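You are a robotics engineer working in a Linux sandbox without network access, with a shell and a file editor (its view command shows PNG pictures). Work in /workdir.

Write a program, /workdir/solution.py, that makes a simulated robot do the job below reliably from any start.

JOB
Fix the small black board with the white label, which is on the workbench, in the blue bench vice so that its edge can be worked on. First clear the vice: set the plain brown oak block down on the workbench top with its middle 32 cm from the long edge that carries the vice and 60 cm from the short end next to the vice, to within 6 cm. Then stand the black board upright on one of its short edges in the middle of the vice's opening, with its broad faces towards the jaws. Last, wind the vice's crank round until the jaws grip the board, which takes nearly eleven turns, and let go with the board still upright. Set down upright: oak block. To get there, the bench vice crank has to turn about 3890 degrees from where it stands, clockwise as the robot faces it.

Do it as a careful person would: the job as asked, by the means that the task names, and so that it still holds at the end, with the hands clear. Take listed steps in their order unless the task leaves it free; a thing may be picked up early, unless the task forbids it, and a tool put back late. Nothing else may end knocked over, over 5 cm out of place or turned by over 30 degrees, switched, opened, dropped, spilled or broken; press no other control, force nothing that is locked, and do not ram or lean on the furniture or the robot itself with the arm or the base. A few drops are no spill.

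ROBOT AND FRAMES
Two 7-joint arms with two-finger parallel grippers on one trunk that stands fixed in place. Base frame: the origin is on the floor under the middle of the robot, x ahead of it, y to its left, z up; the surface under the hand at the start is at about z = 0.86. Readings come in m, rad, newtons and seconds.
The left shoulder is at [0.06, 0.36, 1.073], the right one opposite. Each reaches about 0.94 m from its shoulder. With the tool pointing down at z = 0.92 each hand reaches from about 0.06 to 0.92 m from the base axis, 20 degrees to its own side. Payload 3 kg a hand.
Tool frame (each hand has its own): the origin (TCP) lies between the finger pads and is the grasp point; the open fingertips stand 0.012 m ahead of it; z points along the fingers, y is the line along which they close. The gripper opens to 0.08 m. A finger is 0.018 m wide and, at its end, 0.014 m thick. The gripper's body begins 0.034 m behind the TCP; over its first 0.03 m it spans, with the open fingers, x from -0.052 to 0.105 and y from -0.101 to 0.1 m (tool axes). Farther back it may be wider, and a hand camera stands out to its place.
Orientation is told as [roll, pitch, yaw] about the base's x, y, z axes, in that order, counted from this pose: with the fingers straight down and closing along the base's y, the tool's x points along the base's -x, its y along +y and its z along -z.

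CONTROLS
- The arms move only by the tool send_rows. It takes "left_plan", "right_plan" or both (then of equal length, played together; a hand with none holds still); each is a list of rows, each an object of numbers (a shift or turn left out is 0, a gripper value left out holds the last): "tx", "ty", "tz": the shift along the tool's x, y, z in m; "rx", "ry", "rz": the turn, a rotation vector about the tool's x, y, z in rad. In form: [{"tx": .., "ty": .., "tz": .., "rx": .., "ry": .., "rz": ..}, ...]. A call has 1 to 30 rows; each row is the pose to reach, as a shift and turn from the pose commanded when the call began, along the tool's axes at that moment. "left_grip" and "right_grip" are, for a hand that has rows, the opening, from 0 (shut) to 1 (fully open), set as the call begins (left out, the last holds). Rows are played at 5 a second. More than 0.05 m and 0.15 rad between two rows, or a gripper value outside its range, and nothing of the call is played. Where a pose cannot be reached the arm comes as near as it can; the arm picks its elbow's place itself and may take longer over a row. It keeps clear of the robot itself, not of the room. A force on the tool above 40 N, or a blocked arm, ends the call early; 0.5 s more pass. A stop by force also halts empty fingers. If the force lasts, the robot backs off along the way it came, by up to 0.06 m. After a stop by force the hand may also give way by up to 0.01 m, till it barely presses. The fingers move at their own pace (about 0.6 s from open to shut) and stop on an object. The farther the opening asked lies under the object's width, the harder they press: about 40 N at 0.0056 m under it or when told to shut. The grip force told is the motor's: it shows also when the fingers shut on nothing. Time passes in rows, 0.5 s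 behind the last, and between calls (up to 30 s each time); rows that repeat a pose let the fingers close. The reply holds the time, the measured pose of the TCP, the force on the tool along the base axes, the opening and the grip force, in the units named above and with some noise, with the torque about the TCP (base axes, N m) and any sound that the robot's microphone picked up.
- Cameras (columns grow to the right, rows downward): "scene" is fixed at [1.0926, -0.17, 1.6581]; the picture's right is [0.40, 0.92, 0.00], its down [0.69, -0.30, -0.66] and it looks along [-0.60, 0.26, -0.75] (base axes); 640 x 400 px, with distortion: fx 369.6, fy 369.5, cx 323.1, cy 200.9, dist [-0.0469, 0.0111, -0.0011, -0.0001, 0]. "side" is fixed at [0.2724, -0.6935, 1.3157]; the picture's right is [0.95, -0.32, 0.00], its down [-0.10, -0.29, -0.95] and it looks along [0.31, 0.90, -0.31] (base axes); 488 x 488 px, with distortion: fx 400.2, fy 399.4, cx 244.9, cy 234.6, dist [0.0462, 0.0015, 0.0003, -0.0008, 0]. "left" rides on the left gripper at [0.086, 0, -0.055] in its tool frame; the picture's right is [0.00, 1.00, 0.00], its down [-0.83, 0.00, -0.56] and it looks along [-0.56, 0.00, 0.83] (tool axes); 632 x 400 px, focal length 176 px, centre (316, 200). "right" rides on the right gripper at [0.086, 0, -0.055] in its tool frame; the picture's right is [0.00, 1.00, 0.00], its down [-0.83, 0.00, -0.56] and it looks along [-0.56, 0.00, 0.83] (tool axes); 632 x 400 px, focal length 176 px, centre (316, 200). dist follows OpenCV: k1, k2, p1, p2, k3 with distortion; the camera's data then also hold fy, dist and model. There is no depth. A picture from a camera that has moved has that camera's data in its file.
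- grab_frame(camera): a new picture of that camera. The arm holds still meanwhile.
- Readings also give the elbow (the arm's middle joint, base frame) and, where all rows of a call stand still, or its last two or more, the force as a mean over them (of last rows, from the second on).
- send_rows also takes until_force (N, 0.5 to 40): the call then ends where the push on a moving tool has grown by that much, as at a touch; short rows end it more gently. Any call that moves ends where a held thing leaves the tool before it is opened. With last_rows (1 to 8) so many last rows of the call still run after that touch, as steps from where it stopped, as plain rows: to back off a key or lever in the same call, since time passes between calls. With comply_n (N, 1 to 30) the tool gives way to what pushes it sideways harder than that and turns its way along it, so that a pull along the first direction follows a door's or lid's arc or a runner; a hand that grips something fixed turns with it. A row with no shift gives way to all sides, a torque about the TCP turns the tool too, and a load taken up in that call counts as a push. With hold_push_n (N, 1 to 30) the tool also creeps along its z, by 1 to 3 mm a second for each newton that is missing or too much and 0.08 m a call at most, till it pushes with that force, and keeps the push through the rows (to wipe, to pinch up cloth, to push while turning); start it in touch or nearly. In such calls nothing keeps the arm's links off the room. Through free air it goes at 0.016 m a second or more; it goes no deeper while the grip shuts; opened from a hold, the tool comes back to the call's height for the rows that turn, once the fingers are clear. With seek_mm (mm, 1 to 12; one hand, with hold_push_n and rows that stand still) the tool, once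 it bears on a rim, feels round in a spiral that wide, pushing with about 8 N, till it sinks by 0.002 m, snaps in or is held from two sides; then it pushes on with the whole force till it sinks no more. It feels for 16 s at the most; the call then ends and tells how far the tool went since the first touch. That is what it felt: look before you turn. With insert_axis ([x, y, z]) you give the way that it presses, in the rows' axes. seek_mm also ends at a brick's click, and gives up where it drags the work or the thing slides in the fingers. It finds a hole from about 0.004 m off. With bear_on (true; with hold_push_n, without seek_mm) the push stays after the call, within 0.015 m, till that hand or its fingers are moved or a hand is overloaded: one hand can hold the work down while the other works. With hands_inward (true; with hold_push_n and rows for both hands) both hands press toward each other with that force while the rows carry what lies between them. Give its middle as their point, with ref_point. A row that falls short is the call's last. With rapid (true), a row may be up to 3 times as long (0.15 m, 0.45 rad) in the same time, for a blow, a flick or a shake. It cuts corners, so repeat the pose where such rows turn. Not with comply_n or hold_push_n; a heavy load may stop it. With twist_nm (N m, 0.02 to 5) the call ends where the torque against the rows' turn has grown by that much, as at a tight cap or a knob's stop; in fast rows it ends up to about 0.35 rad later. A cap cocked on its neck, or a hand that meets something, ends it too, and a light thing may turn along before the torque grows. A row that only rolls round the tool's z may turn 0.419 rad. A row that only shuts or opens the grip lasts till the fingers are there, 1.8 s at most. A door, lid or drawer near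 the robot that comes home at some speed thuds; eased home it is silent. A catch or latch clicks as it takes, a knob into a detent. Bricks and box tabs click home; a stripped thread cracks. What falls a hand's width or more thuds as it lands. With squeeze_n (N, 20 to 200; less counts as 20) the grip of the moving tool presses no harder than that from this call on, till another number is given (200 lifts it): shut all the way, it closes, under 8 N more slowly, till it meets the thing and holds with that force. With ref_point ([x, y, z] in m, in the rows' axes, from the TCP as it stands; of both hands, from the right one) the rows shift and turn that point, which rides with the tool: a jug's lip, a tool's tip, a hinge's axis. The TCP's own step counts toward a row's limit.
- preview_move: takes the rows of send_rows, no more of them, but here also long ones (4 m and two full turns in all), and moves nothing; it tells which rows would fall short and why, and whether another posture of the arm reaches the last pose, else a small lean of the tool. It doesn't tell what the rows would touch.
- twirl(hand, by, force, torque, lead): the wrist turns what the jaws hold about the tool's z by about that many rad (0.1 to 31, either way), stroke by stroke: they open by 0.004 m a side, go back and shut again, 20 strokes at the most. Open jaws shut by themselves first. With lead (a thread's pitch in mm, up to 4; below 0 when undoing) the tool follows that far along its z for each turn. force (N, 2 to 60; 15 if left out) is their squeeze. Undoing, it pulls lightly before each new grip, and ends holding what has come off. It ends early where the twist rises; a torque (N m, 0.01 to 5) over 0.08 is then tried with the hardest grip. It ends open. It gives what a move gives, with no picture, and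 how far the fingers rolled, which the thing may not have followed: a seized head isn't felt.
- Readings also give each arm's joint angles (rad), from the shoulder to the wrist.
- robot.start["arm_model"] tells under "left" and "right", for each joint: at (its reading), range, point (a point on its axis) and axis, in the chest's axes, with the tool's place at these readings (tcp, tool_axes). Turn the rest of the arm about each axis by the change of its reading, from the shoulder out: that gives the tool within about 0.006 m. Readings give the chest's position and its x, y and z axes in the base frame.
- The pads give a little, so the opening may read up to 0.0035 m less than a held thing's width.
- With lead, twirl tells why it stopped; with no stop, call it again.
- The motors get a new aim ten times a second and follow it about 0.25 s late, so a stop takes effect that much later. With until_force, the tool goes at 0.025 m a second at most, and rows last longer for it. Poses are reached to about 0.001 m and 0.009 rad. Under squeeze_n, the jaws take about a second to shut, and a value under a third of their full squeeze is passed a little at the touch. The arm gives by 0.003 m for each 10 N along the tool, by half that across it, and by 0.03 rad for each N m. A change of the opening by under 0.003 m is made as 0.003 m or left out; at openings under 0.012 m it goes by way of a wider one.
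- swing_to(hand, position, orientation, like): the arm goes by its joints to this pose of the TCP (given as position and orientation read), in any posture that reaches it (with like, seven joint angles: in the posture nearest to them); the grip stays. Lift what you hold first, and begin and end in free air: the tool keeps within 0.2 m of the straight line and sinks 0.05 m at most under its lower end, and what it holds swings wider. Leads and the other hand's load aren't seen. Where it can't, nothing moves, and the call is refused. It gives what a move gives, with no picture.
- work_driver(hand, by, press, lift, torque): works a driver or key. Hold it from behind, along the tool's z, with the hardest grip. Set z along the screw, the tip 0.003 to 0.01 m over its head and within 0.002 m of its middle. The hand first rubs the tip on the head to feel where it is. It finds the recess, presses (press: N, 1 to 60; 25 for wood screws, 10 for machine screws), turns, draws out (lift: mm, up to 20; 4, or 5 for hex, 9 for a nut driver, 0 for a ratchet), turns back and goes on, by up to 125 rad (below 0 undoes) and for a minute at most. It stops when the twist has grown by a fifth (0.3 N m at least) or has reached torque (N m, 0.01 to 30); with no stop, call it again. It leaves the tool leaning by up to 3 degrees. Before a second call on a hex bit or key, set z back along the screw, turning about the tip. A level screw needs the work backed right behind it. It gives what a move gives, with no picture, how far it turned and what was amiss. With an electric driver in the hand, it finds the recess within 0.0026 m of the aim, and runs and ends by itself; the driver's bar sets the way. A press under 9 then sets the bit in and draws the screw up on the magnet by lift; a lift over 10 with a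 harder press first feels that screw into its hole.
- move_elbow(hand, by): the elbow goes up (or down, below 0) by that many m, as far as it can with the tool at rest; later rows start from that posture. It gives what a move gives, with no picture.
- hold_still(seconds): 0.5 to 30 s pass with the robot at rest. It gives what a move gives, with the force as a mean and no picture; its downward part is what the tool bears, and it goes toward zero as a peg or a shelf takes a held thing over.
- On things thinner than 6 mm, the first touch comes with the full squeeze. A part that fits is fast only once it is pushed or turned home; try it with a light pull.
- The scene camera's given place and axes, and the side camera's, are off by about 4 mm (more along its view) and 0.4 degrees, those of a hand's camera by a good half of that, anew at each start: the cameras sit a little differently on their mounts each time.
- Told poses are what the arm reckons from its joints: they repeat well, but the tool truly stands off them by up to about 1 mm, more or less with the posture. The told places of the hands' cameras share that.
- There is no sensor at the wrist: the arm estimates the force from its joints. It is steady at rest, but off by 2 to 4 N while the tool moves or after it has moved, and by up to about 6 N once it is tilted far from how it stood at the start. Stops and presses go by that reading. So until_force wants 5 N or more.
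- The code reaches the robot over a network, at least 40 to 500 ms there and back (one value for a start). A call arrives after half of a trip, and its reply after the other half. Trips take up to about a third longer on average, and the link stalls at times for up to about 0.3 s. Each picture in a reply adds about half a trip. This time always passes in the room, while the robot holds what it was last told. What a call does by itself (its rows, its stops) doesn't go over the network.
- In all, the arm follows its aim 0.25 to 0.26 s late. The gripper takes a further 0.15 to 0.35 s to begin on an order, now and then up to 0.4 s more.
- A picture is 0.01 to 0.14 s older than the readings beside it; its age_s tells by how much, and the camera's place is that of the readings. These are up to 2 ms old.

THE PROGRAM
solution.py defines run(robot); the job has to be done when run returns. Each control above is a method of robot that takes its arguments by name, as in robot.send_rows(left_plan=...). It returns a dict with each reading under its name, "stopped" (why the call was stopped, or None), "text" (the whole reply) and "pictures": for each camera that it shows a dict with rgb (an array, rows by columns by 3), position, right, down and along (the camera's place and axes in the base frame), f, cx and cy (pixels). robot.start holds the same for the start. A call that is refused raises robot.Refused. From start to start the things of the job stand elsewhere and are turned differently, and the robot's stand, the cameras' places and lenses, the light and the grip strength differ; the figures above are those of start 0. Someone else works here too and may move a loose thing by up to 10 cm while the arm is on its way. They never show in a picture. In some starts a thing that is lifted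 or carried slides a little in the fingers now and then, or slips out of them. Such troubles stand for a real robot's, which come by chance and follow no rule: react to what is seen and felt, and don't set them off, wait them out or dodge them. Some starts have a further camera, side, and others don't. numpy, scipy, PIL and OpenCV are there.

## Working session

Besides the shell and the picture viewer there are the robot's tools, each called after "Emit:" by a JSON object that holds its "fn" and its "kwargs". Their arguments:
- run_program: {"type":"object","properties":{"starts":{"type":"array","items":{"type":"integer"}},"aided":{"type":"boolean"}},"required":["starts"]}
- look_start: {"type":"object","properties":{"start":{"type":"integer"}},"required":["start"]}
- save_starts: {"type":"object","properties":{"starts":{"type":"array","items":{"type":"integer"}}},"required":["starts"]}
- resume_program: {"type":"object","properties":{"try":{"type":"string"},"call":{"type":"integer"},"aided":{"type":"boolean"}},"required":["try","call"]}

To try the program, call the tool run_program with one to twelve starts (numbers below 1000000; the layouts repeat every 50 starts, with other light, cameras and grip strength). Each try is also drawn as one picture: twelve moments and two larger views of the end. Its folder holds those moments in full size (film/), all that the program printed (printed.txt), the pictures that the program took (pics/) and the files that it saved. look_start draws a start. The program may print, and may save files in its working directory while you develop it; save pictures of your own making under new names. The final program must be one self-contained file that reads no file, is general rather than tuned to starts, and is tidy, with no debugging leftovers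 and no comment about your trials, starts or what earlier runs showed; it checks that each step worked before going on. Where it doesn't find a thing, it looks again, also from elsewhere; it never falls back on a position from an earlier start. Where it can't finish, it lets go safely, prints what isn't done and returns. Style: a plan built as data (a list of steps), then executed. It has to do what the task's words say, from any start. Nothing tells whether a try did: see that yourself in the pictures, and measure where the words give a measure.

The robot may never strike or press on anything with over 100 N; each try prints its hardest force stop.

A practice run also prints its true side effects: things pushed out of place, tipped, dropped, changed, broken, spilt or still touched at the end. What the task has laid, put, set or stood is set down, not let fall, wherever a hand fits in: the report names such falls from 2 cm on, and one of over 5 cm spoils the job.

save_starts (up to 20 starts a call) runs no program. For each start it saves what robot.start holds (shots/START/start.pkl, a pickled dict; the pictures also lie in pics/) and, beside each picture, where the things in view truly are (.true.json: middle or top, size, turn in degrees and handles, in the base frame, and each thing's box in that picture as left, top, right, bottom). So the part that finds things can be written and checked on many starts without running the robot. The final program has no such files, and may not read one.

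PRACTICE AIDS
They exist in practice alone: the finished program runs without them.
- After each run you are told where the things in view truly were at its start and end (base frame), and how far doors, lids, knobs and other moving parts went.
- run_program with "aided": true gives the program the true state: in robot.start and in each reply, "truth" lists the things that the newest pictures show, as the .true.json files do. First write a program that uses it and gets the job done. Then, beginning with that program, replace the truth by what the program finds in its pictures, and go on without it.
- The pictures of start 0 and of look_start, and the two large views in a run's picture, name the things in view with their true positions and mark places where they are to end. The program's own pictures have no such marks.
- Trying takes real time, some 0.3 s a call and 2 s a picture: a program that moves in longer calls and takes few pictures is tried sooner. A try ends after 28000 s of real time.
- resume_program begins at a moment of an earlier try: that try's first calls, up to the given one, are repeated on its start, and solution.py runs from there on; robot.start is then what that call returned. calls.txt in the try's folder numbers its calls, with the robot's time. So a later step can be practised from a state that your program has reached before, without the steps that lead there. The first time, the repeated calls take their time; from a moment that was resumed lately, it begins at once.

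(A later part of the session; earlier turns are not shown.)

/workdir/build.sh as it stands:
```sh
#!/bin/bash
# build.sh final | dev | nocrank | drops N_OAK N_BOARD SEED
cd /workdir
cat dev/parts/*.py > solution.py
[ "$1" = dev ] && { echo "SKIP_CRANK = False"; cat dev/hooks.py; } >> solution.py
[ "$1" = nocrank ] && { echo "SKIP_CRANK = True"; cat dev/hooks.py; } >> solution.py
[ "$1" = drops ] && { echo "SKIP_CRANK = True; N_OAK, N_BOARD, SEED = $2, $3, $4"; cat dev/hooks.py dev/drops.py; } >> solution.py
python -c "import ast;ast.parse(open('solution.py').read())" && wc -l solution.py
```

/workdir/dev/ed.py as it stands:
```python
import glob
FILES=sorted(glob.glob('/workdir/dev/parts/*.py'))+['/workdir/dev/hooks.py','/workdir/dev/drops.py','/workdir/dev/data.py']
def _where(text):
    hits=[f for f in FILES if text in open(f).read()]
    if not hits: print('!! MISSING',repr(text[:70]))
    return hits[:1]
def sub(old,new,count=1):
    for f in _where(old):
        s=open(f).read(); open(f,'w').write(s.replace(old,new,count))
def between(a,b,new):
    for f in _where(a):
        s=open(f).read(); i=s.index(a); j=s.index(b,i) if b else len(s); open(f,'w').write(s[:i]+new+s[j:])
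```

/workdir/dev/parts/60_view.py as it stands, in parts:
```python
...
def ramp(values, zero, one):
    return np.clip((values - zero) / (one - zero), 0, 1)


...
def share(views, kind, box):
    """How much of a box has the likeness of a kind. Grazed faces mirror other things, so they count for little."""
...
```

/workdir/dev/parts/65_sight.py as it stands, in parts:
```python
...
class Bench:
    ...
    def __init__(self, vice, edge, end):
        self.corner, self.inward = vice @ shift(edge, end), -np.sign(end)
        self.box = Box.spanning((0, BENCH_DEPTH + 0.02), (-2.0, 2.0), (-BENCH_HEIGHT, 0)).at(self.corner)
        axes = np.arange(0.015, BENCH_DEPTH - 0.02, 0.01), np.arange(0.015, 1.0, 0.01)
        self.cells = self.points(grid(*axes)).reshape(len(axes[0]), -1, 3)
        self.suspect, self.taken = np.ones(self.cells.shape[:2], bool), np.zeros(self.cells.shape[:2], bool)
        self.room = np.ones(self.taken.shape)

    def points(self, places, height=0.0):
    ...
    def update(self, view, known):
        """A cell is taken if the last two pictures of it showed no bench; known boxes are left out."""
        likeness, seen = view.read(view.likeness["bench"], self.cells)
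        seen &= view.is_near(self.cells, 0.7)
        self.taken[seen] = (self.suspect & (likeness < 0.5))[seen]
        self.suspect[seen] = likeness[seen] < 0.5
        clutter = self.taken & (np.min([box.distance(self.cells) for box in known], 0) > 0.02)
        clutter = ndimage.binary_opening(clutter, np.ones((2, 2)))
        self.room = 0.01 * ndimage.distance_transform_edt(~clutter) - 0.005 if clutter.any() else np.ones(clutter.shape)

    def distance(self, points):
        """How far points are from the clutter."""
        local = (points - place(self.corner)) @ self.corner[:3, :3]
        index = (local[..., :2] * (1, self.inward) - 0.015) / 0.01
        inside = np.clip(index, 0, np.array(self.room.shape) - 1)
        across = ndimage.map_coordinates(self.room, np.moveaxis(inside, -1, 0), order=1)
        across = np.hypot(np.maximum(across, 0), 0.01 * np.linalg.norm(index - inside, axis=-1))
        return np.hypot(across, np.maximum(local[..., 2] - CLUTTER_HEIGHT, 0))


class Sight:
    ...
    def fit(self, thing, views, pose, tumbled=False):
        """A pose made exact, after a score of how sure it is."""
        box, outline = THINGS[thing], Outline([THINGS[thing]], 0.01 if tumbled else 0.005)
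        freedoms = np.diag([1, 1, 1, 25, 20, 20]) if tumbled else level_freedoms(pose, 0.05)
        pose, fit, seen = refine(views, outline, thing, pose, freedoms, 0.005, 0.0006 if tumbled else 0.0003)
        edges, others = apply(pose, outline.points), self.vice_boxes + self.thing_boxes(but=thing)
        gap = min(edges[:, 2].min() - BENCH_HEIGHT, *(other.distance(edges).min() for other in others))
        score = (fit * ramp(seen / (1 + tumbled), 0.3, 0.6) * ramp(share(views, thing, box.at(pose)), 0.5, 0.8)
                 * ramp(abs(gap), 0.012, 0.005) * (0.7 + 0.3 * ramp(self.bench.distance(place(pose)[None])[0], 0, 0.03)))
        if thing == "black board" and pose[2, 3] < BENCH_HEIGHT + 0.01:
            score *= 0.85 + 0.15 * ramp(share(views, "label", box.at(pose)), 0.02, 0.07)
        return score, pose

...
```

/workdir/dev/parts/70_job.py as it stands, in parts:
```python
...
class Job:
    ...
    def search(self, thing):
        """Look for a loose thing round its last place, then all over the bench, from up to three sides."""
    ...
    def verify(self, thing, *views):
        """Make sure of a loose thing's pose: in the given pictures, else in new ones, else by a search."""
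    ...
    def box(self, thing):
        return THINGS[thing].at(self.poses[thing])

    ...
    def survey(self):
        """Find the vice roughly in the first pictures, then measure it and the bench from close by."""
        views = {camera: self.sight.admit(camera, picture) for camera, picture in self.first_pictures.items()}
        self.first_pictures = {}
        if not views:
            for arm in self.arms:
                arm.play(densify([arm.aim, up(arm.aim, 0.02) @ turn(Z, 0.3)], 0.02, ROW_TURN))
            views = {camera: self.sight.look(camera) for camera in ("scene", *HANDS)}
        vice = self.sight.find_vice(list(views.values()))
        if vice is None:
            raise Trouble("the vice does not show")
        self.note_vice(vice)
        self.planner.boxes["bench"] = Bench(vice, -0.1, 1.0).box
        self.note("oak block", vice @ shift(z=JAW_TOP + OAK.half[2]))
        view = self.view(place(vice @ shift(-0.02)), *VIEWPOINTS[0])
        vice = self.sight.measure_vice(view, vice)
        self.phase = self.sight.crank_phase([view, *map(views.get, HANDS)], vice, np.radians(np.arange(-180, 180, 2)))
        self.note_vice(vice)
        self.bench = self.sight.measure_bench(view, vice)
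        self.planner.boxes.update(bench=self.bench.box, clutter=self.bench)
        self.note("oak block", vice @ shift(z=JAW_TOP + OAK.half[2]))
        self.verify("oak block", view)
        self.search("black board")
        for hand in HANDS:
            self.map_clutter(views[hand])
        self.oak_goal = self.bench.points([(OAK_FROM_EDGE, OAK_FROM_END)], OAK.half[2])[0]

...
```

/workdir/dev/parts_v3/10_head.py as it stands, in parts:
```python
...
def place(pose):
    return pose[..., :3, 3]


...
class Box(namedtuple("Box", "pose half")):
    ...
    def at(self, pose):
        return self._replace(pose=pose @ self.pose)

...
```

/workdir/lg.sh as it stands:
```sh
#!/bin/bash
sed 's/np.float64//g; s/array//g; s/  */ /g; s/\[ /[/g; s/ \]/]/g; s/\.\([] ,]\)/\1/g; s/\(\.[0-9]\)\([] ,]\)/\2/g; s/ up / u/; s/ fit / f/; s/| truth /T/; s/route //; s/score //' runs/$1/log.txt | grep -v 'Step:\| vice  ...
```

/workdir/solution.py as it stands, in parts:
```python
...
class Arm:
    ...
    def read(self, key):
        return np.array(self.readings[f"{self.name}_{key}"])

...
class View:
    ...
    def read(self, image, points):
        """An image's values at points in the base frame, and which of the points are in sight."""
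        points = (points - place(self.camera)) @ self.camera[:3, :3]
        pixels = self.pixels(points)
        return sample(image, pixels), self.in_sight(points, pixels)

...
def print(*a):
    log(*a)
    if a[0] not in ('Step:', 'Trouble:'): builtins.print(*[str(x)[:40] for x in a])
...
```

View /workdir/v/a.png

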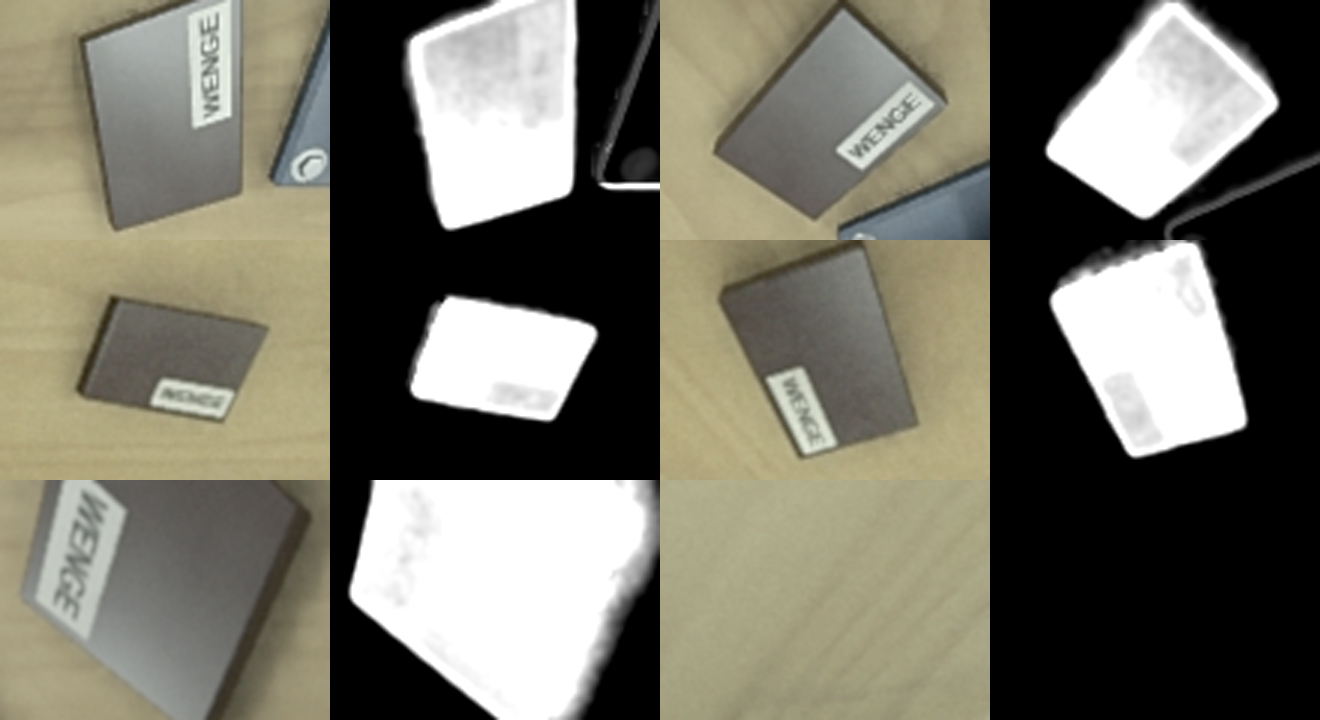

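```bash
cd /workdir; cat > /tmp/e.py <<'EOF'
import sys; sys.path.insert(0,'dev')
from ed import *
sub('''        self.suspect, self.taken = np.ones(self.cells.shape[:2], bool), np.zeros(self.cells.shape[:2], bool)
        self.room = np.ones(self.taken.shape)
''','''        self.taken, self.ever_free = np.zeros((2, *self.cells.shape[:2]), bool)
        self.suspect, self.room = ~self.taken, np.ones(self.taken.shape)
''')
sub('''        clutter = self.taken & (np.min([box.distance(self.cells) for box in known], 0) > 0.02)
        clutter = ndimage.binary_opening(clutter, np.ones((2, 2)))
''','''        explained = np.min([box.distance(self.cells) for box in known], 0) < 0.02
        self.ever_free |= explained | ~self.suspect
        clutter = ndimage.binary_opening(self.taken & ~explained, np.ones((2, 2)))
''')
sub('''    def distance(self, points):
        """How far points are from the clutter."""''','''    def old_clutter_distance(self, point):
        """How far a point is, seen from above, from clutter that has been there all along."""
        cells = self.cells[(self.room < 0) & ~self.ever_free]
        return np.linalg.norm((cells - point)[:, :2], axis=1).min(initial=1.0)

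    def distance(self, points):
        """How far points are from the clutter."""''')
sub('''        score = (fit * ramp(seen / (1 + tumbled), 0.3, 0.6) * ramp(share(views, thing, box.at(pose)), 0.5, 0.8)
                 * ramp(abs(gap), 0.012, 0.005) * (0.7 + 0.3 * ramp(self.bench.distance(place(pose)[None])[0], 0, 0.03)))
''','''        score = fit * ramp(seen / (1 + tumbled), 0.3, 0.6) * ramp(share(views, thing, box.at(pose)), 0.5, 0.8)
        score *= ramp(abs(gap), 0.012, 0.005) * (0.7 + 0.3 * ramp(self.bench.old_clutter_distance(place(pose)), 0.005, 0.03))
''')
sub('''        self.verify("oak block", view)
        self.search("black board")
''','''        self.search("black board")
        self.verify("oak block", view)
''')
EOF
python /tmp/e.py; ./build.sh drops 1 2 5; cat dev/parts/40_robot.py
```

```text
1749 solution.py


# ---------------------------------------------------------------- the arms

class Arm:
    """One arm's readings and motions. Both arms share one dict of the newest readings."""

    def __init__(self, robot, readings, name):
        self.robot, self.readings, self.name = robot, readings, name
        chest_axes = Rotation.from_matrix(np.transpose(readings["chest axes"]))
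        chest = shift(*readings["chest position"]) @ turn(chest_axes.as_rotvec())
        self.chain = Chain(readings["arm_model"][name], chest, 1 if name == "left" else -1)
        self.aim = self.pose

    def read(self, key):
        return np.array(self.readings[f"{self.name}_{key}"])

    @property
    def pose(self):
        return tool_pose(self.read("position"), self.read("orientation"))

    @property
    def joints(self):
        return self.read("joint angles")

    @property
    def opening(self):
        return float(self.read("grip_width"))

    def boxes(self):
        """Boxes round what the hand's camera sees of the hand."""
        inner, outer = self.opening / 2 - 0.003, self.opening / 2 + 0.022
        fingers = [Box.spanning((-0.013, 0.013), span, (-0.04, 0.013)) for span in ((inner, outer), (-outer, -inner))]
        return [box.at(self.pose) for box in (PALM, *fingers)]

    def call(self, control, **arguments):
        reply = getattr(self.robot, control)(**arguments)
        self.readings.update(reply)
        return reply

    def play(self, poses, opening=None, **options):
        """Pass through the poses, one a row. Gives the reason for an early stop, else None."""
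        if opening is not None:
            options[f"{self.name}_grip"] = opening / FULL_OPENING
        for first in range(0, len(poses), ROWS_PER_CALL):
            part = np.array(poses[first:first + ROWS_PER_CALL])
            steps = inverse(self.aim) @ part
            rows = [dict(zip(("tx", "ty", "tz", "rx", "ry", "rz"), row))
                    for row in np.hstack([place(steps), rotation_vector(steps)]).tolist()]
            stopped = self.call("send_rows", **{f"{self.name}_plan": rows}, **options)["stopped"]
            self.aim = self.pose if stopped else part[-1]
            if stopped:
                return stopped
        return None

    def move(self, *keys, step=0.03, **options):
        """Go in straight lines through the key poses, and insist on arriving."""
        stopped = self.play(densify([self.aim, *keys], step, ROW_TURN), **options)
        if not stopped and apart(self.pose, self.aim)[0] > 0.0015:
            self.aim = self.pose
            stopped = self.play(densify([self.aim, keys[-1]], step, ROW_TURN))
        distance, angle = apart(self.pose, keys[-1])
        if stopped or distance > 0.005 or angle > 0.05:
            self.aim = self.pose
            raise Trouble(f"the {self.name} arm ended {distance * 1000:.0f} mm short ({stopped or 'no stop'})")

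    def touch(self, goal, force=TOUCH_FORCE, step=0.003):
        """Creep towards the goal pose; tells whether the tool met something on the way."""
        return self.play(densify([self.aim, goal], step, ROW_TURN), until_force=force) is not None

    def grip(self, opening, **options):
        self.play([self.aim] * 4, opening, **options)

    def swing(self, posture, goal):
        try:
            stopped = self.call("swing_to", hand=self.name, position=place(goal).tolist(),
                                orientation=tool_angles(goal).tolist(), like=posture.tolist())["stopped"]
        except self.robot.Refused as refusal:
            stopped = str(refusal)
        self.aim = self.pose
        if stopped:
            raise Trouble(f"the {self.name} arm could not swing over ({stopped})")
```

Emit:
{"fn": "run_program", "kwargs": {"starts": [27,29,33,34,35,36], "aided": true}}

```text
start 27: the program ran to its end; ended at 577 s after 220 calls; force stops 0; side effects: none; picture: runs/015_start27/film.png
truly, at the start (base frame, m): oak block for the vice middle [0.59, 0.27, 1.01], turned 0.0 degrees; assembly bench middle [0.82, -0.6, 0.43], turned 0.0 degrees; finish sample middle [0.697, 0.124, 0.868], turned -161.0 degrees; vice throat top [0.59, 0.27, 0.93], turned 0.0 degrees; bench vice crank middle [0.428, 0.226, 0.9], turned to 0.0 degrees (shut 0.0, open 4680.0); bench vice moving jaw middle [0.529, 0.27, 0.939], slid to 0.0 (shut 0.0, open 0.078); drawer side with dowels first dowel middle [0.59, -0.31, 0.901], slid to 0.0 (shut 0.0, open 0.016); drawer side with dowels second dowel middle [0.71, -0.31, 0.901], slid to 0.0 (shut 0.0, open 0.016); drawer side with dowels middle [0.65, -0.31, 0.875], turned 0.0 degrees
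truly, at the end (base frame, m): oak block for the vice middle [0.819, -0.152, 0.89], turned -45.0 degrees; assembly bench middle [0.82, -0.6, 0.43], turned 0.0 degrees; finish sample middle [0.586, 0.27, 0.98], turned 89.0 degrees; vice throat top [0.59, 0.27, 0.93], turned 0.0 degrees; bench vice crank middle [0.428, 0.226, 0.9], turned to 0.0 degrees (shut 0.0, open 4680.0); bench vice moving jaw middle [0.529, 0.27, 0.939], slid to 0.0 (shut 0.0, open 0.078)
truly, parts that move: bench vice crank turns from 0 (shut) to 4680 (open) degrees: 0 at the start, 0 to 0 on the way, 0 at the end; bench vice moving jaw slides from 0 (shut) to 78 (open) mm: 0 at the start, 0 to 0 on the way, 0 at the end; drawer side with dowels first dowel slides from 0 (shut) to 16 (open) mm: 0 at the start, 0 to 0 on the way, 0 at the end; drawer side with dowels second dowel slides from 0 (shut) to 16 (open) mm: 0 at the start, 0 to 0 on the way, 0 at the end; batten with started nails first nail slides from 0 (shut) to 20 (open) mm: 0 at the start, 0 to 0 on the way, 0 at the end; batten with started nails second nail slides from 0 (shut) to 20 (open) mm: 0 at the start, 0 to 0 on the way, 0 at the end; batten with started nails third nail slides from 0 (shut) to 20 (open) mm: 0 at the start, 0 to 0 on the way, 0 at the end; first bar clamp spindle slides from 0 (shut) to 20 (open) mm: 0 at the start, 0 to 0 on the way, 0 at the end
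The board stands gripped in the vice, an

start 29: the program ran to its end; ended at 296 s after 120 calls; force stops 0; side effects: vice block was dropped, not set down; sample was dropped, not set down; picture: runs/015_start29/film.png
truly, at the start (base frame, m): oak block for the vice middle [0.608, -0.226, 1.01], turned -45.0 degrees; assembly bench middle [0.156, -1.004, 0.43], turned -45.0 degrees; finish sample middle [0.783, -0.43, 0.868], turned 34.0 degrees; vice throat top [0.608, -0.226, 0.93], turned -45.0 degrees; bench vice crank middle [0.463, -0.143, 0.9], turned to 0.0 degrees (shut 0.0, open 4680.0); bench vice moving jaw middle [0.565, -0.183, 0.939], slid to 0.0 (shut 0.0, open 0.078); drawer side with dowels second dowel middle [0.283, -0.721, 0.901], slid to 0.0 (shut 0.0, open 0.016)
truly, at the end (base frame, m): oak block for the vice middle [0.47, -0.684, 0.89], turned -45.0 degrees; assembly bench middle [0.156, -1.004, 0.43], turned -45.0 degrees; finish sample middle [0.608, -0.225, 0.98], turned 45.0 degrees; vice throat top [0.608, -0.226, 0.93], turned -45.0 degrees; bench vice crank middle [0.463, -0.143, 0.9], turned to 0.0 degrees (shut 0.0, open 4680.0); bench vice moving jaw middle [0.565, -0.183, 0.939], slid to 0.0 (shut 0.0, open 0.078)
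truly, parts that move: bench vice crank turns from 0 (shut) to 4680 (open) degrees: 0 at the start, 0 to 0 on the way, 0 at the end; bench vice moving jaw slides from 0 (shut) to 78 (open) mm: 0 at the start, 0 to 0 on the way, 0 at the end; drawer side with dowels second dowel slides from 0 (shut) to 16 (open) mm: 0 at the start, 0 to 0 on the way, 0 at the end; drawer side with dowels first dowel slides from 0 (shut) to 16 (open) mm: 0 at the start, 0 to 0 on the way, 0 at the end; first bar clamp spindle slides from 0 (shut) to 20 (open) mm: 0 at the start, 0 to 0 on the way, 0 at the end
The board stands gripped in the vice, an

start 33: the program ran to its end; ended at 458 s after 185 calls; force stops 0; side effects: none; picture: runs/015_start33/film.png
truly, at the start (base frame, m): oak block for the vice middle [0.59, 0.22, 1.01], turned 0.0 degrees; assembly bench middle [0.82, -0.65, 0.43], turned 0.0 degrees; finish sample middle [0.741, 0.085, 0.868], turned -12.0 degrees; vice throat top [0.59, 0.22, 0.93], turned 0.0 degrees; bench vice crank middle [0.428, 0.176, 0.9], turned to 0.0 degrees (shut 0.0, open 4680.0); bench vice moving jaw middle [0.529, 0.22, 0.939], slid to 0.0 (shut 0.0, open 0.078); drawer side with dowels first dowel middle [0.59, -0.36, 0.901], slid to 0.0 (shut 0.0, open 0.016); drawer side with dowels middle [0.65, -0.36, 0.875], turned 0.0 degrees; drawer side with dowels second dowel middle [0.71, -0.36, 0.901], slid to 0.0 (shut 0.0, open 0.016)
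truly, at the end (base frame, m): oak block for the vice middle [0.82, -0.202, 0.89], turned 135.0 degrees; assembly bench middle [0.82, -0.65, 0.43], turned 0.0 degrees; finish sample middle [0.59, 0.22, 0.98], turned 86.0 degrees; vice throat top [0.59, 0.22, 0.93], turned 0.0 degrees; bench vice crank middle [0.428, 0.176, 0.9], turned to 0.0 degrees (shut 0.0, open 4680.0); bench vice moving jaw middle [0.529, 0.22, 0.939], slid to 0.0 (shut 0.0, open 0.078)
truly, parts that move: bench vice crank turns from 0 (shut) to 4680 (open) degrees: 0 at the start, 0 to 0 on the way, 0 at the end; bench vice moving jaw slides from 0 (shut) to 78 (open) mm: 0 at the start, 0 to 0 on the way, 0 at the end; drawer side with dowels first dowel slides from 0 (shut) to 16 (open) mm: 0 at the start, 0 to 0 on the way, 0 at the end; drawer side with dowels second dowel slides from 0 (shut) to 16 (open) mm: 0 at the start, 0 to 0 on the way, 0 at the end; batten with started nails first nail slides from 0 (shut) to 20 (open) mm: 0 at the start, 0 to 0 on the way, 0 at the end; batten with started nails second nail slides from 0 (shut) to 20 (open) mm: 0 at the start, 0 to 0 on the way, 0 at the end; first bar clamp spindle slides from 0 (shut) to 20 (open) mm: 0 at the start, 0 to 0 on the way, 0 at the end; first bar clamp sliding jaw slides from 0 (shut) to 160 (open) mm: -0 at the start, -0 to -0 on the way, -0 at the end
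The board stands gripped in the vice, an

start 34: the program ran to its end; ended at 322 s after 163 calls; force stops 0; side effects: sample was dropped, not set down; picture: runs/015_start34/film.png
truly, at the start (base frame, m): oak block for the vice middle [0.608, -0.226, 1.01], turned -45.0 degrees; assembly bench middle [0.156, -1.004, 0.43], turned -45.0 degrees; finish sample middle [0.667, -0.428, 0.868], turned -3.0 degrees; vice throat top [0.608, -0.226, 0.93], turned -45.0 degrees; bench vice crank middle [0.463, -0.143, 0.9], turned to 0.0 degrees (shut 0.0, open 4680.0); bench vice moving jaw middle [0.565, -0.183, 0.939], slid to 0.0 (shut 0.0, open 0.078)
truly, at the end (base frame, m): oak block for the vice middle [0.467, -0.683, 0.89], turned 45.0 degrees; assembly bench middle [0.156, -1.004, 0.43], turned -45.0 degrees; finish sample middle [0.607, -0.227, 0.98], turned 45.0 degrees; vice throat top [0.608, -0.226, 0.93], turned -45.0 degrees; bench vice crank middle [0.463, -0.143, 0.9], turned to 0.0 degrees (shut 0.0, open 4680.0); bench vice moving jaw middle [0.565, -0.183, 0.939], slid to 0.0 (shut 0.0, open 0.078)
truly, parts that move: bench vice crank turns from 0 (shut) to 4680 (open) degrees: 0 at the start, 0 to 0 on the way, 0 at the end; bench vice moving jaw slides from 0 (shut) to 78 (open) mm: 0 at the start, 0 to 0 on the way, 0 at the end; drawer side with dowels second dowel slides from 0 (shut) to 16 (open) mm: 0 at the start, 0 to 0 on the way, 0 at the end; drawer side with dowels first dowel slides from 0 (shut) to 16 (open) mm: 0 at the start, 0 to 0 on the way, 0 at the end; first bar clamp spindle slides from 0 (shut) to 20 (open) mm: 0 at the start, 0 to 0 on the way, 0 at the end; first bar clamp screw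 handle turns from 0 (shut) to 2880 (open) degrees: 0 at the start, 0 to 0 on the way, 0 at the end; first bar clamp sliding jaw slides from 0 (shut) to 160 (open) mm: -0 at the start, -0 to -0 on the way, -0 at the end
The board stands gripped in the vice, an

start 35: the program ran to its end; ended at 546 s after 220 calls; force stops 0; side effects: sample was dropped, not set down; vice block was dropped, not set down; picture: runs/015_start35/film.png
truly, at the start (base frame, m): oak block for the vice middle [0.59, 0.27, 1.01], turned 0.0 degrees; assembly bench middle [0.82, -0.6, 0.43], turned 0.0 degrees; finish sample middle [0.913, 0.057, 0.868], turned 62.0 degrees; vice throat top [0.59, 0.27, 0.93], turned 0.0 degrees; bench vice crank middle [0.428, 0.226, 0.9], turned to 0.0 degrees (shut 0.0, open 4680.0); bench vice moving jaw middle [0.529, 0.27, 0.939], slid to 0.0 (shut 0.0, open 0.078); drawer side with dowels first dowel middle [0.59, -0.31, 0.901], slid to 0.0 (shut 0.0, open 0.016); drawer side with dowels middle [0.65, -0.31, 0.875], turned 0.0 degrees; drawer side with dowels second dowel middle [0.71, -0.31, 0.901], slid to 0.0 (shut 0.0, open 0.016)
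truly, at the end (base frame, m): oak block for the vice middle [0.819, -0.15, 0.89], turned -45.0 degrees; assembly bench middle [0.82, -0.6, 0.43], turned 0.0 degrees; finish sample middle [0.588, 0.27, 0.98], turned 87.0 degrees; vice throat top [0.59, 0.27, 0.93], turned 0.0 degrees; bench vice crank middle [0.428, 0.226, 0.9], turned to 0.0 degrees (shut 0.0, open 4680.0); bench vice moving jaw middle [0.529, 0.27, 0.939], slid to 0.0 (shut 0.0, open 0.078)
truly, parts that move: bench vice crank turns from 0 (shut) to 4680 (open) degrees: 0 at the start, 0 to 0 on the way, 0 at the end; bench vice moving jaw slides from 0 (shut) to 78 (open) mm: 0 at the start, 0 to 0 on the way, 0 at the end; drawer side with dowels first dowel slides from 0 (shut) to 16 (open) mm: 0 at the start, 0 to 0 on the way, 0 at the end; drawer side with dowels second dowel slides from 0 (shut) to 16 (open) mm: 0 at the start, 0 to 0 on the way, 0 at the end; first bar clamp spindle slides from 0 (shut) to 20 (open) mm: 0 at the start, 0 to 0 on the way, 0 at the end; first bar clamp sliding jaw slides from 0 (shut) to 160 (open) mm: -0 at the start, -0 to -0 on the way, -0 at the end; first bar clamp screw handle turns from 0 (shut) to 2880 (open) degrees: 0 at the start, 0 to 0 on the way, 0 at the end; first butt hinge leaf turns from 0 (shut) to 175 (open) degrees: 0 at the start, 0 to 0 on the way, 0 at the end
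The board stands gripped in the vice, an

start 36: the program ran to its end; ended at 359 s after 164 calls; force stops 0; side effects: vice block was dropped, not set down; sample was dropped, not set down; picture: runs/015_start36/film.png
truly, at the start (base frame, m): oak block for the vice middle [0.59, 0.22, 1.01], turned 0.0 degrees; assembly bench middle [0.82, -0.65, 0.43], turned 0.0 degrees; finish sample middle [0.627, -0.032, 0.868], turned 67.0 degrees; vice throat top [0.59, 0.22, 0.93], turned 0.0 degrees; bench vice crank middle [0.428, 0.176, 0.9], turned to 0.0 degrees (shut 0.0, open 4680.0); drawer side with dowels second dowel middle [0.71, -0.36, 0.901], slid to 0.0 (shut 0.0, open 0.016); bench vice moving jaw middle [0.529, 0.22, 0.939], slid to 0.0 (shut 0.0, open 0.078); drawer side with dowels first dowel middle [0.59, -0.36, 0.901], slid to 0.0 (shut 0.0, open 0.016); drawer side with dowels middle [0.65, -0.36, 0.875], turned 0.0 degrees; tape measure middle [0.88, -0.42, 0.893], turned 20.0 degrees
truly, at the end (base frame, m): oak block for the vice middle [0.817, -0.203, 0.89], turned -45.0 degrees; assembly bench middle [0.82, -0.65, 0.43], turned 0.0 degrees; finish sample middle [0.587, 0.22, 0.98], turned 90.0 degrees; vice throat top [0.59, 0.22, 0.93], turned 0.0 degrees; bench vice crank middle [0.428, 0.176, 0.9], turned to 0.0 degrees (shut 0.0, open 4680.0); bench vice moving jaw middle [0.529, 0.22, 0.939], slid to 0.0 (shut 0.0, open 0.078)
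truly, parts that move: bench vice crank turns from 0 (shut) to 4680 (open) degrees: 0 at the start, 0 to 0 on the way, 0 at the end; drawer side with dowels second dowel slides from 0 (shut) to 16 (open) mm: 0 at the start, 0 to 0 on the way, 0 at the end; bench vice moving jaw slides from 0 (shut) to 78 (open) mm: 0 at the start, 0 to 0 on the way, 0 at the end; drawer side with dowels first dowel slides from 0 (shut) to 16 (open) mm: 0 at the start, 0 to 0 on the way, 0 at the end; batten with started nails first nail slides from 0 (shut) to 20 (open) mm: 0 at the start, 0 to 0 on the way, 0 at the end; batten with started nails second nail slides from 0 (shut) to 20 (open) mm: 0 at the start, 0 to 0 on the way, 0 at the end; batten with started nails third nail slides from 0 (shut) to 20 (open) mm: 0 at the start, 0 to 0 on the way, 0 at the end; first bar clamp spindle slides from 0 (shut) to 20 (open) mm: 0 at the start, 0 to 0 on the way, 0 at the end
The board stands gripped in the vice, an
```

```bash
cd /workdir; for s in 27 33 29 34; do echo == $s; W=125 ./lg.sh 015_start$s | grep -v 'check g\|grain\|find[12] \|phase\|finish' ; done
```

```text
== 27
 12 carry/carry left -0.40 (([210, -405, 30]), -46)
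 40 DROP oak block [87 -16 200]
 59 carry/carry left -0.18 (([18, -453, 30]), -15)
 95 set down -0 mm above
 114 carry/carry right -0.27 (([18, -353, 50]), -60)
 146 set down -0 mm above
 173 carry/carry right 0.10 (([228, -423, 30]), 15)
 221 set down -0 mm above
 232 carry/carry left -0.33 (([-2, -1, 120]), -19)
 265 DROP black board [45 -103 218]
 267 stop left [45 -103 218] 0.08 ['heard: thud']
 309 find3 g20 bla [8 -96 17] u[-0 0.28 0.95] f0.71 T[11 -93 19] tilt 13 err 4 
 309 slide/drag left -0.13 [[[13, -151, 10], [18, -203, 10]], 4.89, -0.63, 0]
 371 find3 g24 bla [10 -104 17] u[-0.08 0.24 0.97] f0.68 T[12 -103 17] tilt 12 err 2 
 371 carry/carry left -0.43 (([18, -203, 8]), -44)
 399 held g26 same ('err', ([-0, 1, 0]), 3, 0) 0.0697 21.5
 408 set down -0 mm above
 414 carry/carry right -0.13 (([-2, -1, 120]), 60)
 447 DROP black board [-3 -37 220]
 449 stop right [-3 -38 220] 0.0796 ['heard: thud']
 484 find3 g31 bla [35 -119 15] u[0.07 0.16 0.98] f0.67 T[35 -119 16] tilt 8 err 0 
 484 carry/carry left -0.39 (([18, -203, 8]), 85)
 513 held g33 ('CHANGE', ([0, 0 , 2]), ([-0 , 0, -0])) ('err', ([-1, 0, 0]), 3, 1) 0.0699 22.2
 521 set down -1 mm above
 526 carry/carry right -0.32 (([-2, -1, 120]), 60)
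 562 held g36 ('CHANGE', ([1, 0, -1]), ([-0 , 0, -0])) ('err', ([1, -0, -1]), 90, 89) 0.0699 22.0
 572 set down -0 mm above
 576 The board stands gripped in the vice, and the oak block is at its place.
== 33
 13 carry/carry right 0.18 (([228, -422, 30]), 0)
 54 DROP oak block [16 -34 201]
 56 stop right [16 -34 200] 0.08 ['heard: thud']
 107 carry/carry left -0.09 (([108, -452, 50]), 82)
 149 set down -0 mm above
 176 carry/carry right -0.14 (([228, -422, 30]), 74)
 214 set down 0 mm above
 224 slide/stand_board left 0.18 [[[84, -194, 8], [18, -252, 8]], 5.93, 0, 0]
 270 carry/carry right -0.06 (([-1, -0, 120]), 13)
 291 DROP black board [14 -90 218]
 293 stop right [14 -90 219] 0.0796 ['heard: thud']
 321 carry/carry right -0.20 (([-1, -0, 120]), 87)
 358 DROP black board [-9 -0 220]
 412 find3 g23 bla [-81 -133 8] u[0 0 1] f0.63 T[-81 -133 8] tilt 0 err 0 dyaw -0.2
 412 carry/carry right -0.11 (([-1, -0, 120]), 33)
 445 held g25 ('CHANGE', ([-0, 0 , -0]), ([-0 , -1, 0])) ('err', ([0, -0, 0]), 90, 89) 0.0696 27.2
 453 set down -0 mm above
 458 The board stands gripped in the vice, and the oak block is at its place.
== 29
 13 carry/carry right 0.23 (([227, -422, 30]), -1)
 44 DROP oak block [40 -102 200]
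 46 stop right [40 -102 200] 0.0799 ['heard: thud']
 61 carry/carry right -0.20 (([227, -422, 30]), 0)
 116 set down -0 mm above
 125 slide/stand_board right 0.25 [[[255, -86, 8], [243, -152, 8]], 5.24, 0, 0]
 153 carry/carry right -0.38 (([-0, 1, 120]), -80)
 177 DROP black board [38 -74 229]
 179 stop right [37 -73 228] 0.0797 ['heard: thud']
 193 carry/carry right -0.24 (([-0, 1, 120]), 34)
 214 DROP black board [7 -140 183]
 216 stop right [7 -140 182] 0.0799 ['heard: thud']
 230 slide/stand_board right 0.12 [[[24, -168, 8], [63, -201, 8]], 5.24, 0.26, 0]
 262 carry/carry right -0.09 (([-0, 1, 120]), 13)
 283 held g19 ('CHANGE', ([1, 0 , -1]), ([-0 , 0, -0])) ('err', ([0, 0, -0]), 90, 90) 0.0696 25.6
 291 set down 0 mm above
 295 The board stands gripped in the vice, and the oak block is at its place.
== 34
 12 carry/carry right 0.23 (([225, -422, 30]), -1)
 31 DROP oak block [31 -76 201]
 47 carry/carry right 0.17 (([225, -422, 30]), 5)
 73 set down 0 mm above
 82 carry/carry right 0.02 (([241, -253, 50]), 16)
 105 set down 0 mm above
 126 carry/carry right 0.08 (([225, -422, 30]), -15)
 154 set down 0 mm above
 164 carry/carry right -0.16 (([-2, -0, 120]), -43)
 185 DROP black board [103 -44 225]
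 202 carry/carry right -0.33 (([-2, -0, 120]), 7)
 224 DROP black board [51 -101 227]
 226 stop right [51 -101 227] 0.0798 ['heard: thud']
 253 slide/stand_board right 0.16 [[[-18, -239, 8], [16, -250, 8]], 5.59, -0.26, 0]
 289 carry/carry right -0.12 (([-2, -0, 120]), -56)
 307 held g25 ('CHANGE', ([0, -0 , 0]), ([0, 1, 0])) ('err', ([-0, 1, 1]), 90, 89) 0.0697 24.7
 314 set down 0 mm above
 318 CHECKFAIL g26 bla [-0 -0 120] u[1 0 0] f0.64 T[0 -1 120] tilt 90 err 0 
 322 The board stands gripped in the vice, and the oak block is at its place.
```

```bash
cd /workdir; cp -r dev/parts dev/parts_v4; ./build.sh final; awk 'length>120 {print FILENAME":"FNR": "length": "$0}' dev/parts/*.py | sed 's/dev.parts.//'; python -m pyflakes solution.py 2>&1 | head; python - <<'EOF'
import re,ast,collections
s=open('/workdir/solution.py').read(); t=ast.parse(s)
names=[n.name for n in ast.walk(t) if isinstance(n,(ast.FunctionDef,ast.ClassDef))]+[x.id for n in t.body if isinstance(n,ast.Assign) for x in ast.walk(n.targets[0]) if isinstance(x,ast.Name)]
print([n for n in names if len(re.findall(r'\b'+n+r'\b',s))<2])
EOF
```

```text
1623 solution.py
50_plan.py:27: 124:         return np.min([(box.distance(centres) - radii).min(1) for name, box in self.boxes.items() if name not in ignore], 0)
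50_plan.py:125: 121:         return self.free_radius(box.corners()[:, None] + np.arange(0.01, 0.1, 0.005)[:, None] * Z, ignore).min() > -0.004
55_routes.py:104: 122:                 options.append(Choice(carry_keys(box.pose, *carry), carry, extra + 0.04 * effort, opening_for(hold, box)))
55_routes.py:129: 124:     return crank_pose(vice, phase) @ shift(CRANK_GRIP_X, -CRANK_RADIUS) @ turn(X, roll - phase) @ lean(tilt) @ turn(Z, flip)
60_view.py:79: 129:         yellow, red, light = np.transpose([np.median(row[mask], 0) - self.bench for row, mask in zip(tints[shown], seen[shown])])
65_sight.py:16: 122:         return apply(self.corner, np.pad(np.multiply(places, (1, self.inward)), ((0, 0), (0, 1)), constant_values=height))
65_sight.py:160: 125:         score *= ramp(abs(gap), 0.012, 0.005) * (0.7 + 0.3 * ramp(self.bench.old_clutter_distance(place(pose)), 0.005, 0.03))
70_job.py:107: 121:         """One picture will do for a thing that lies free on its base, and one that may lean on something takes three."""
70_job.py:123: 131:         """Look again from where the arm stands, in case the thing has been moved; if doubted and found there again, it has not."""
70_job.py:144: 121:         holds = [hold for hold in holds if slant(box.pose @ hold) < STEEPEST_SLANT and abs((box.pose @ hold)[2, 1]) < 0.7
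70_job.py:147: 127:         return [holds[index] for index in np.argsort(-gaps) if gaps[index] > LEAST_GAP and self.planner.can_rise(box, [thing])]
70_job.py:256: 123:         options = [choice for via, goal, _ in ways[:12] for choice in slide_choices(top, [shift(*via), shift(*goal)], 0.0)]
70_job.py:331: 122:                 side, tilt = (0.0, -15 * DEG) if oak[2, 2] > 0.9 else (heading(-oak[:3, 2]) - yaw_of(self.vice), 25 * DEG)
70_job.py:356: 127:         if oak.pose[2, 2] > 0.9 and (route := self.planner.best_route(carries(oak, middle_holds(), goals, way, cost), ignore)):
70_job.py:358: 121:         holds = [hold for hold in self.free_holds("oak block") if slant(hold) < STEEPEST_SLANT and abs(hold[2, 1]) < 0.3]
70_job.py:503: 123:         return abs(board[2, 0]) > 0.99 and abs(board[0, 2]) > 0.95 and abs(board[1, 3]) < 0.012 and abs(board[0, 3]) < 0.04
python3.13: No module named pyflakes
['run']
```

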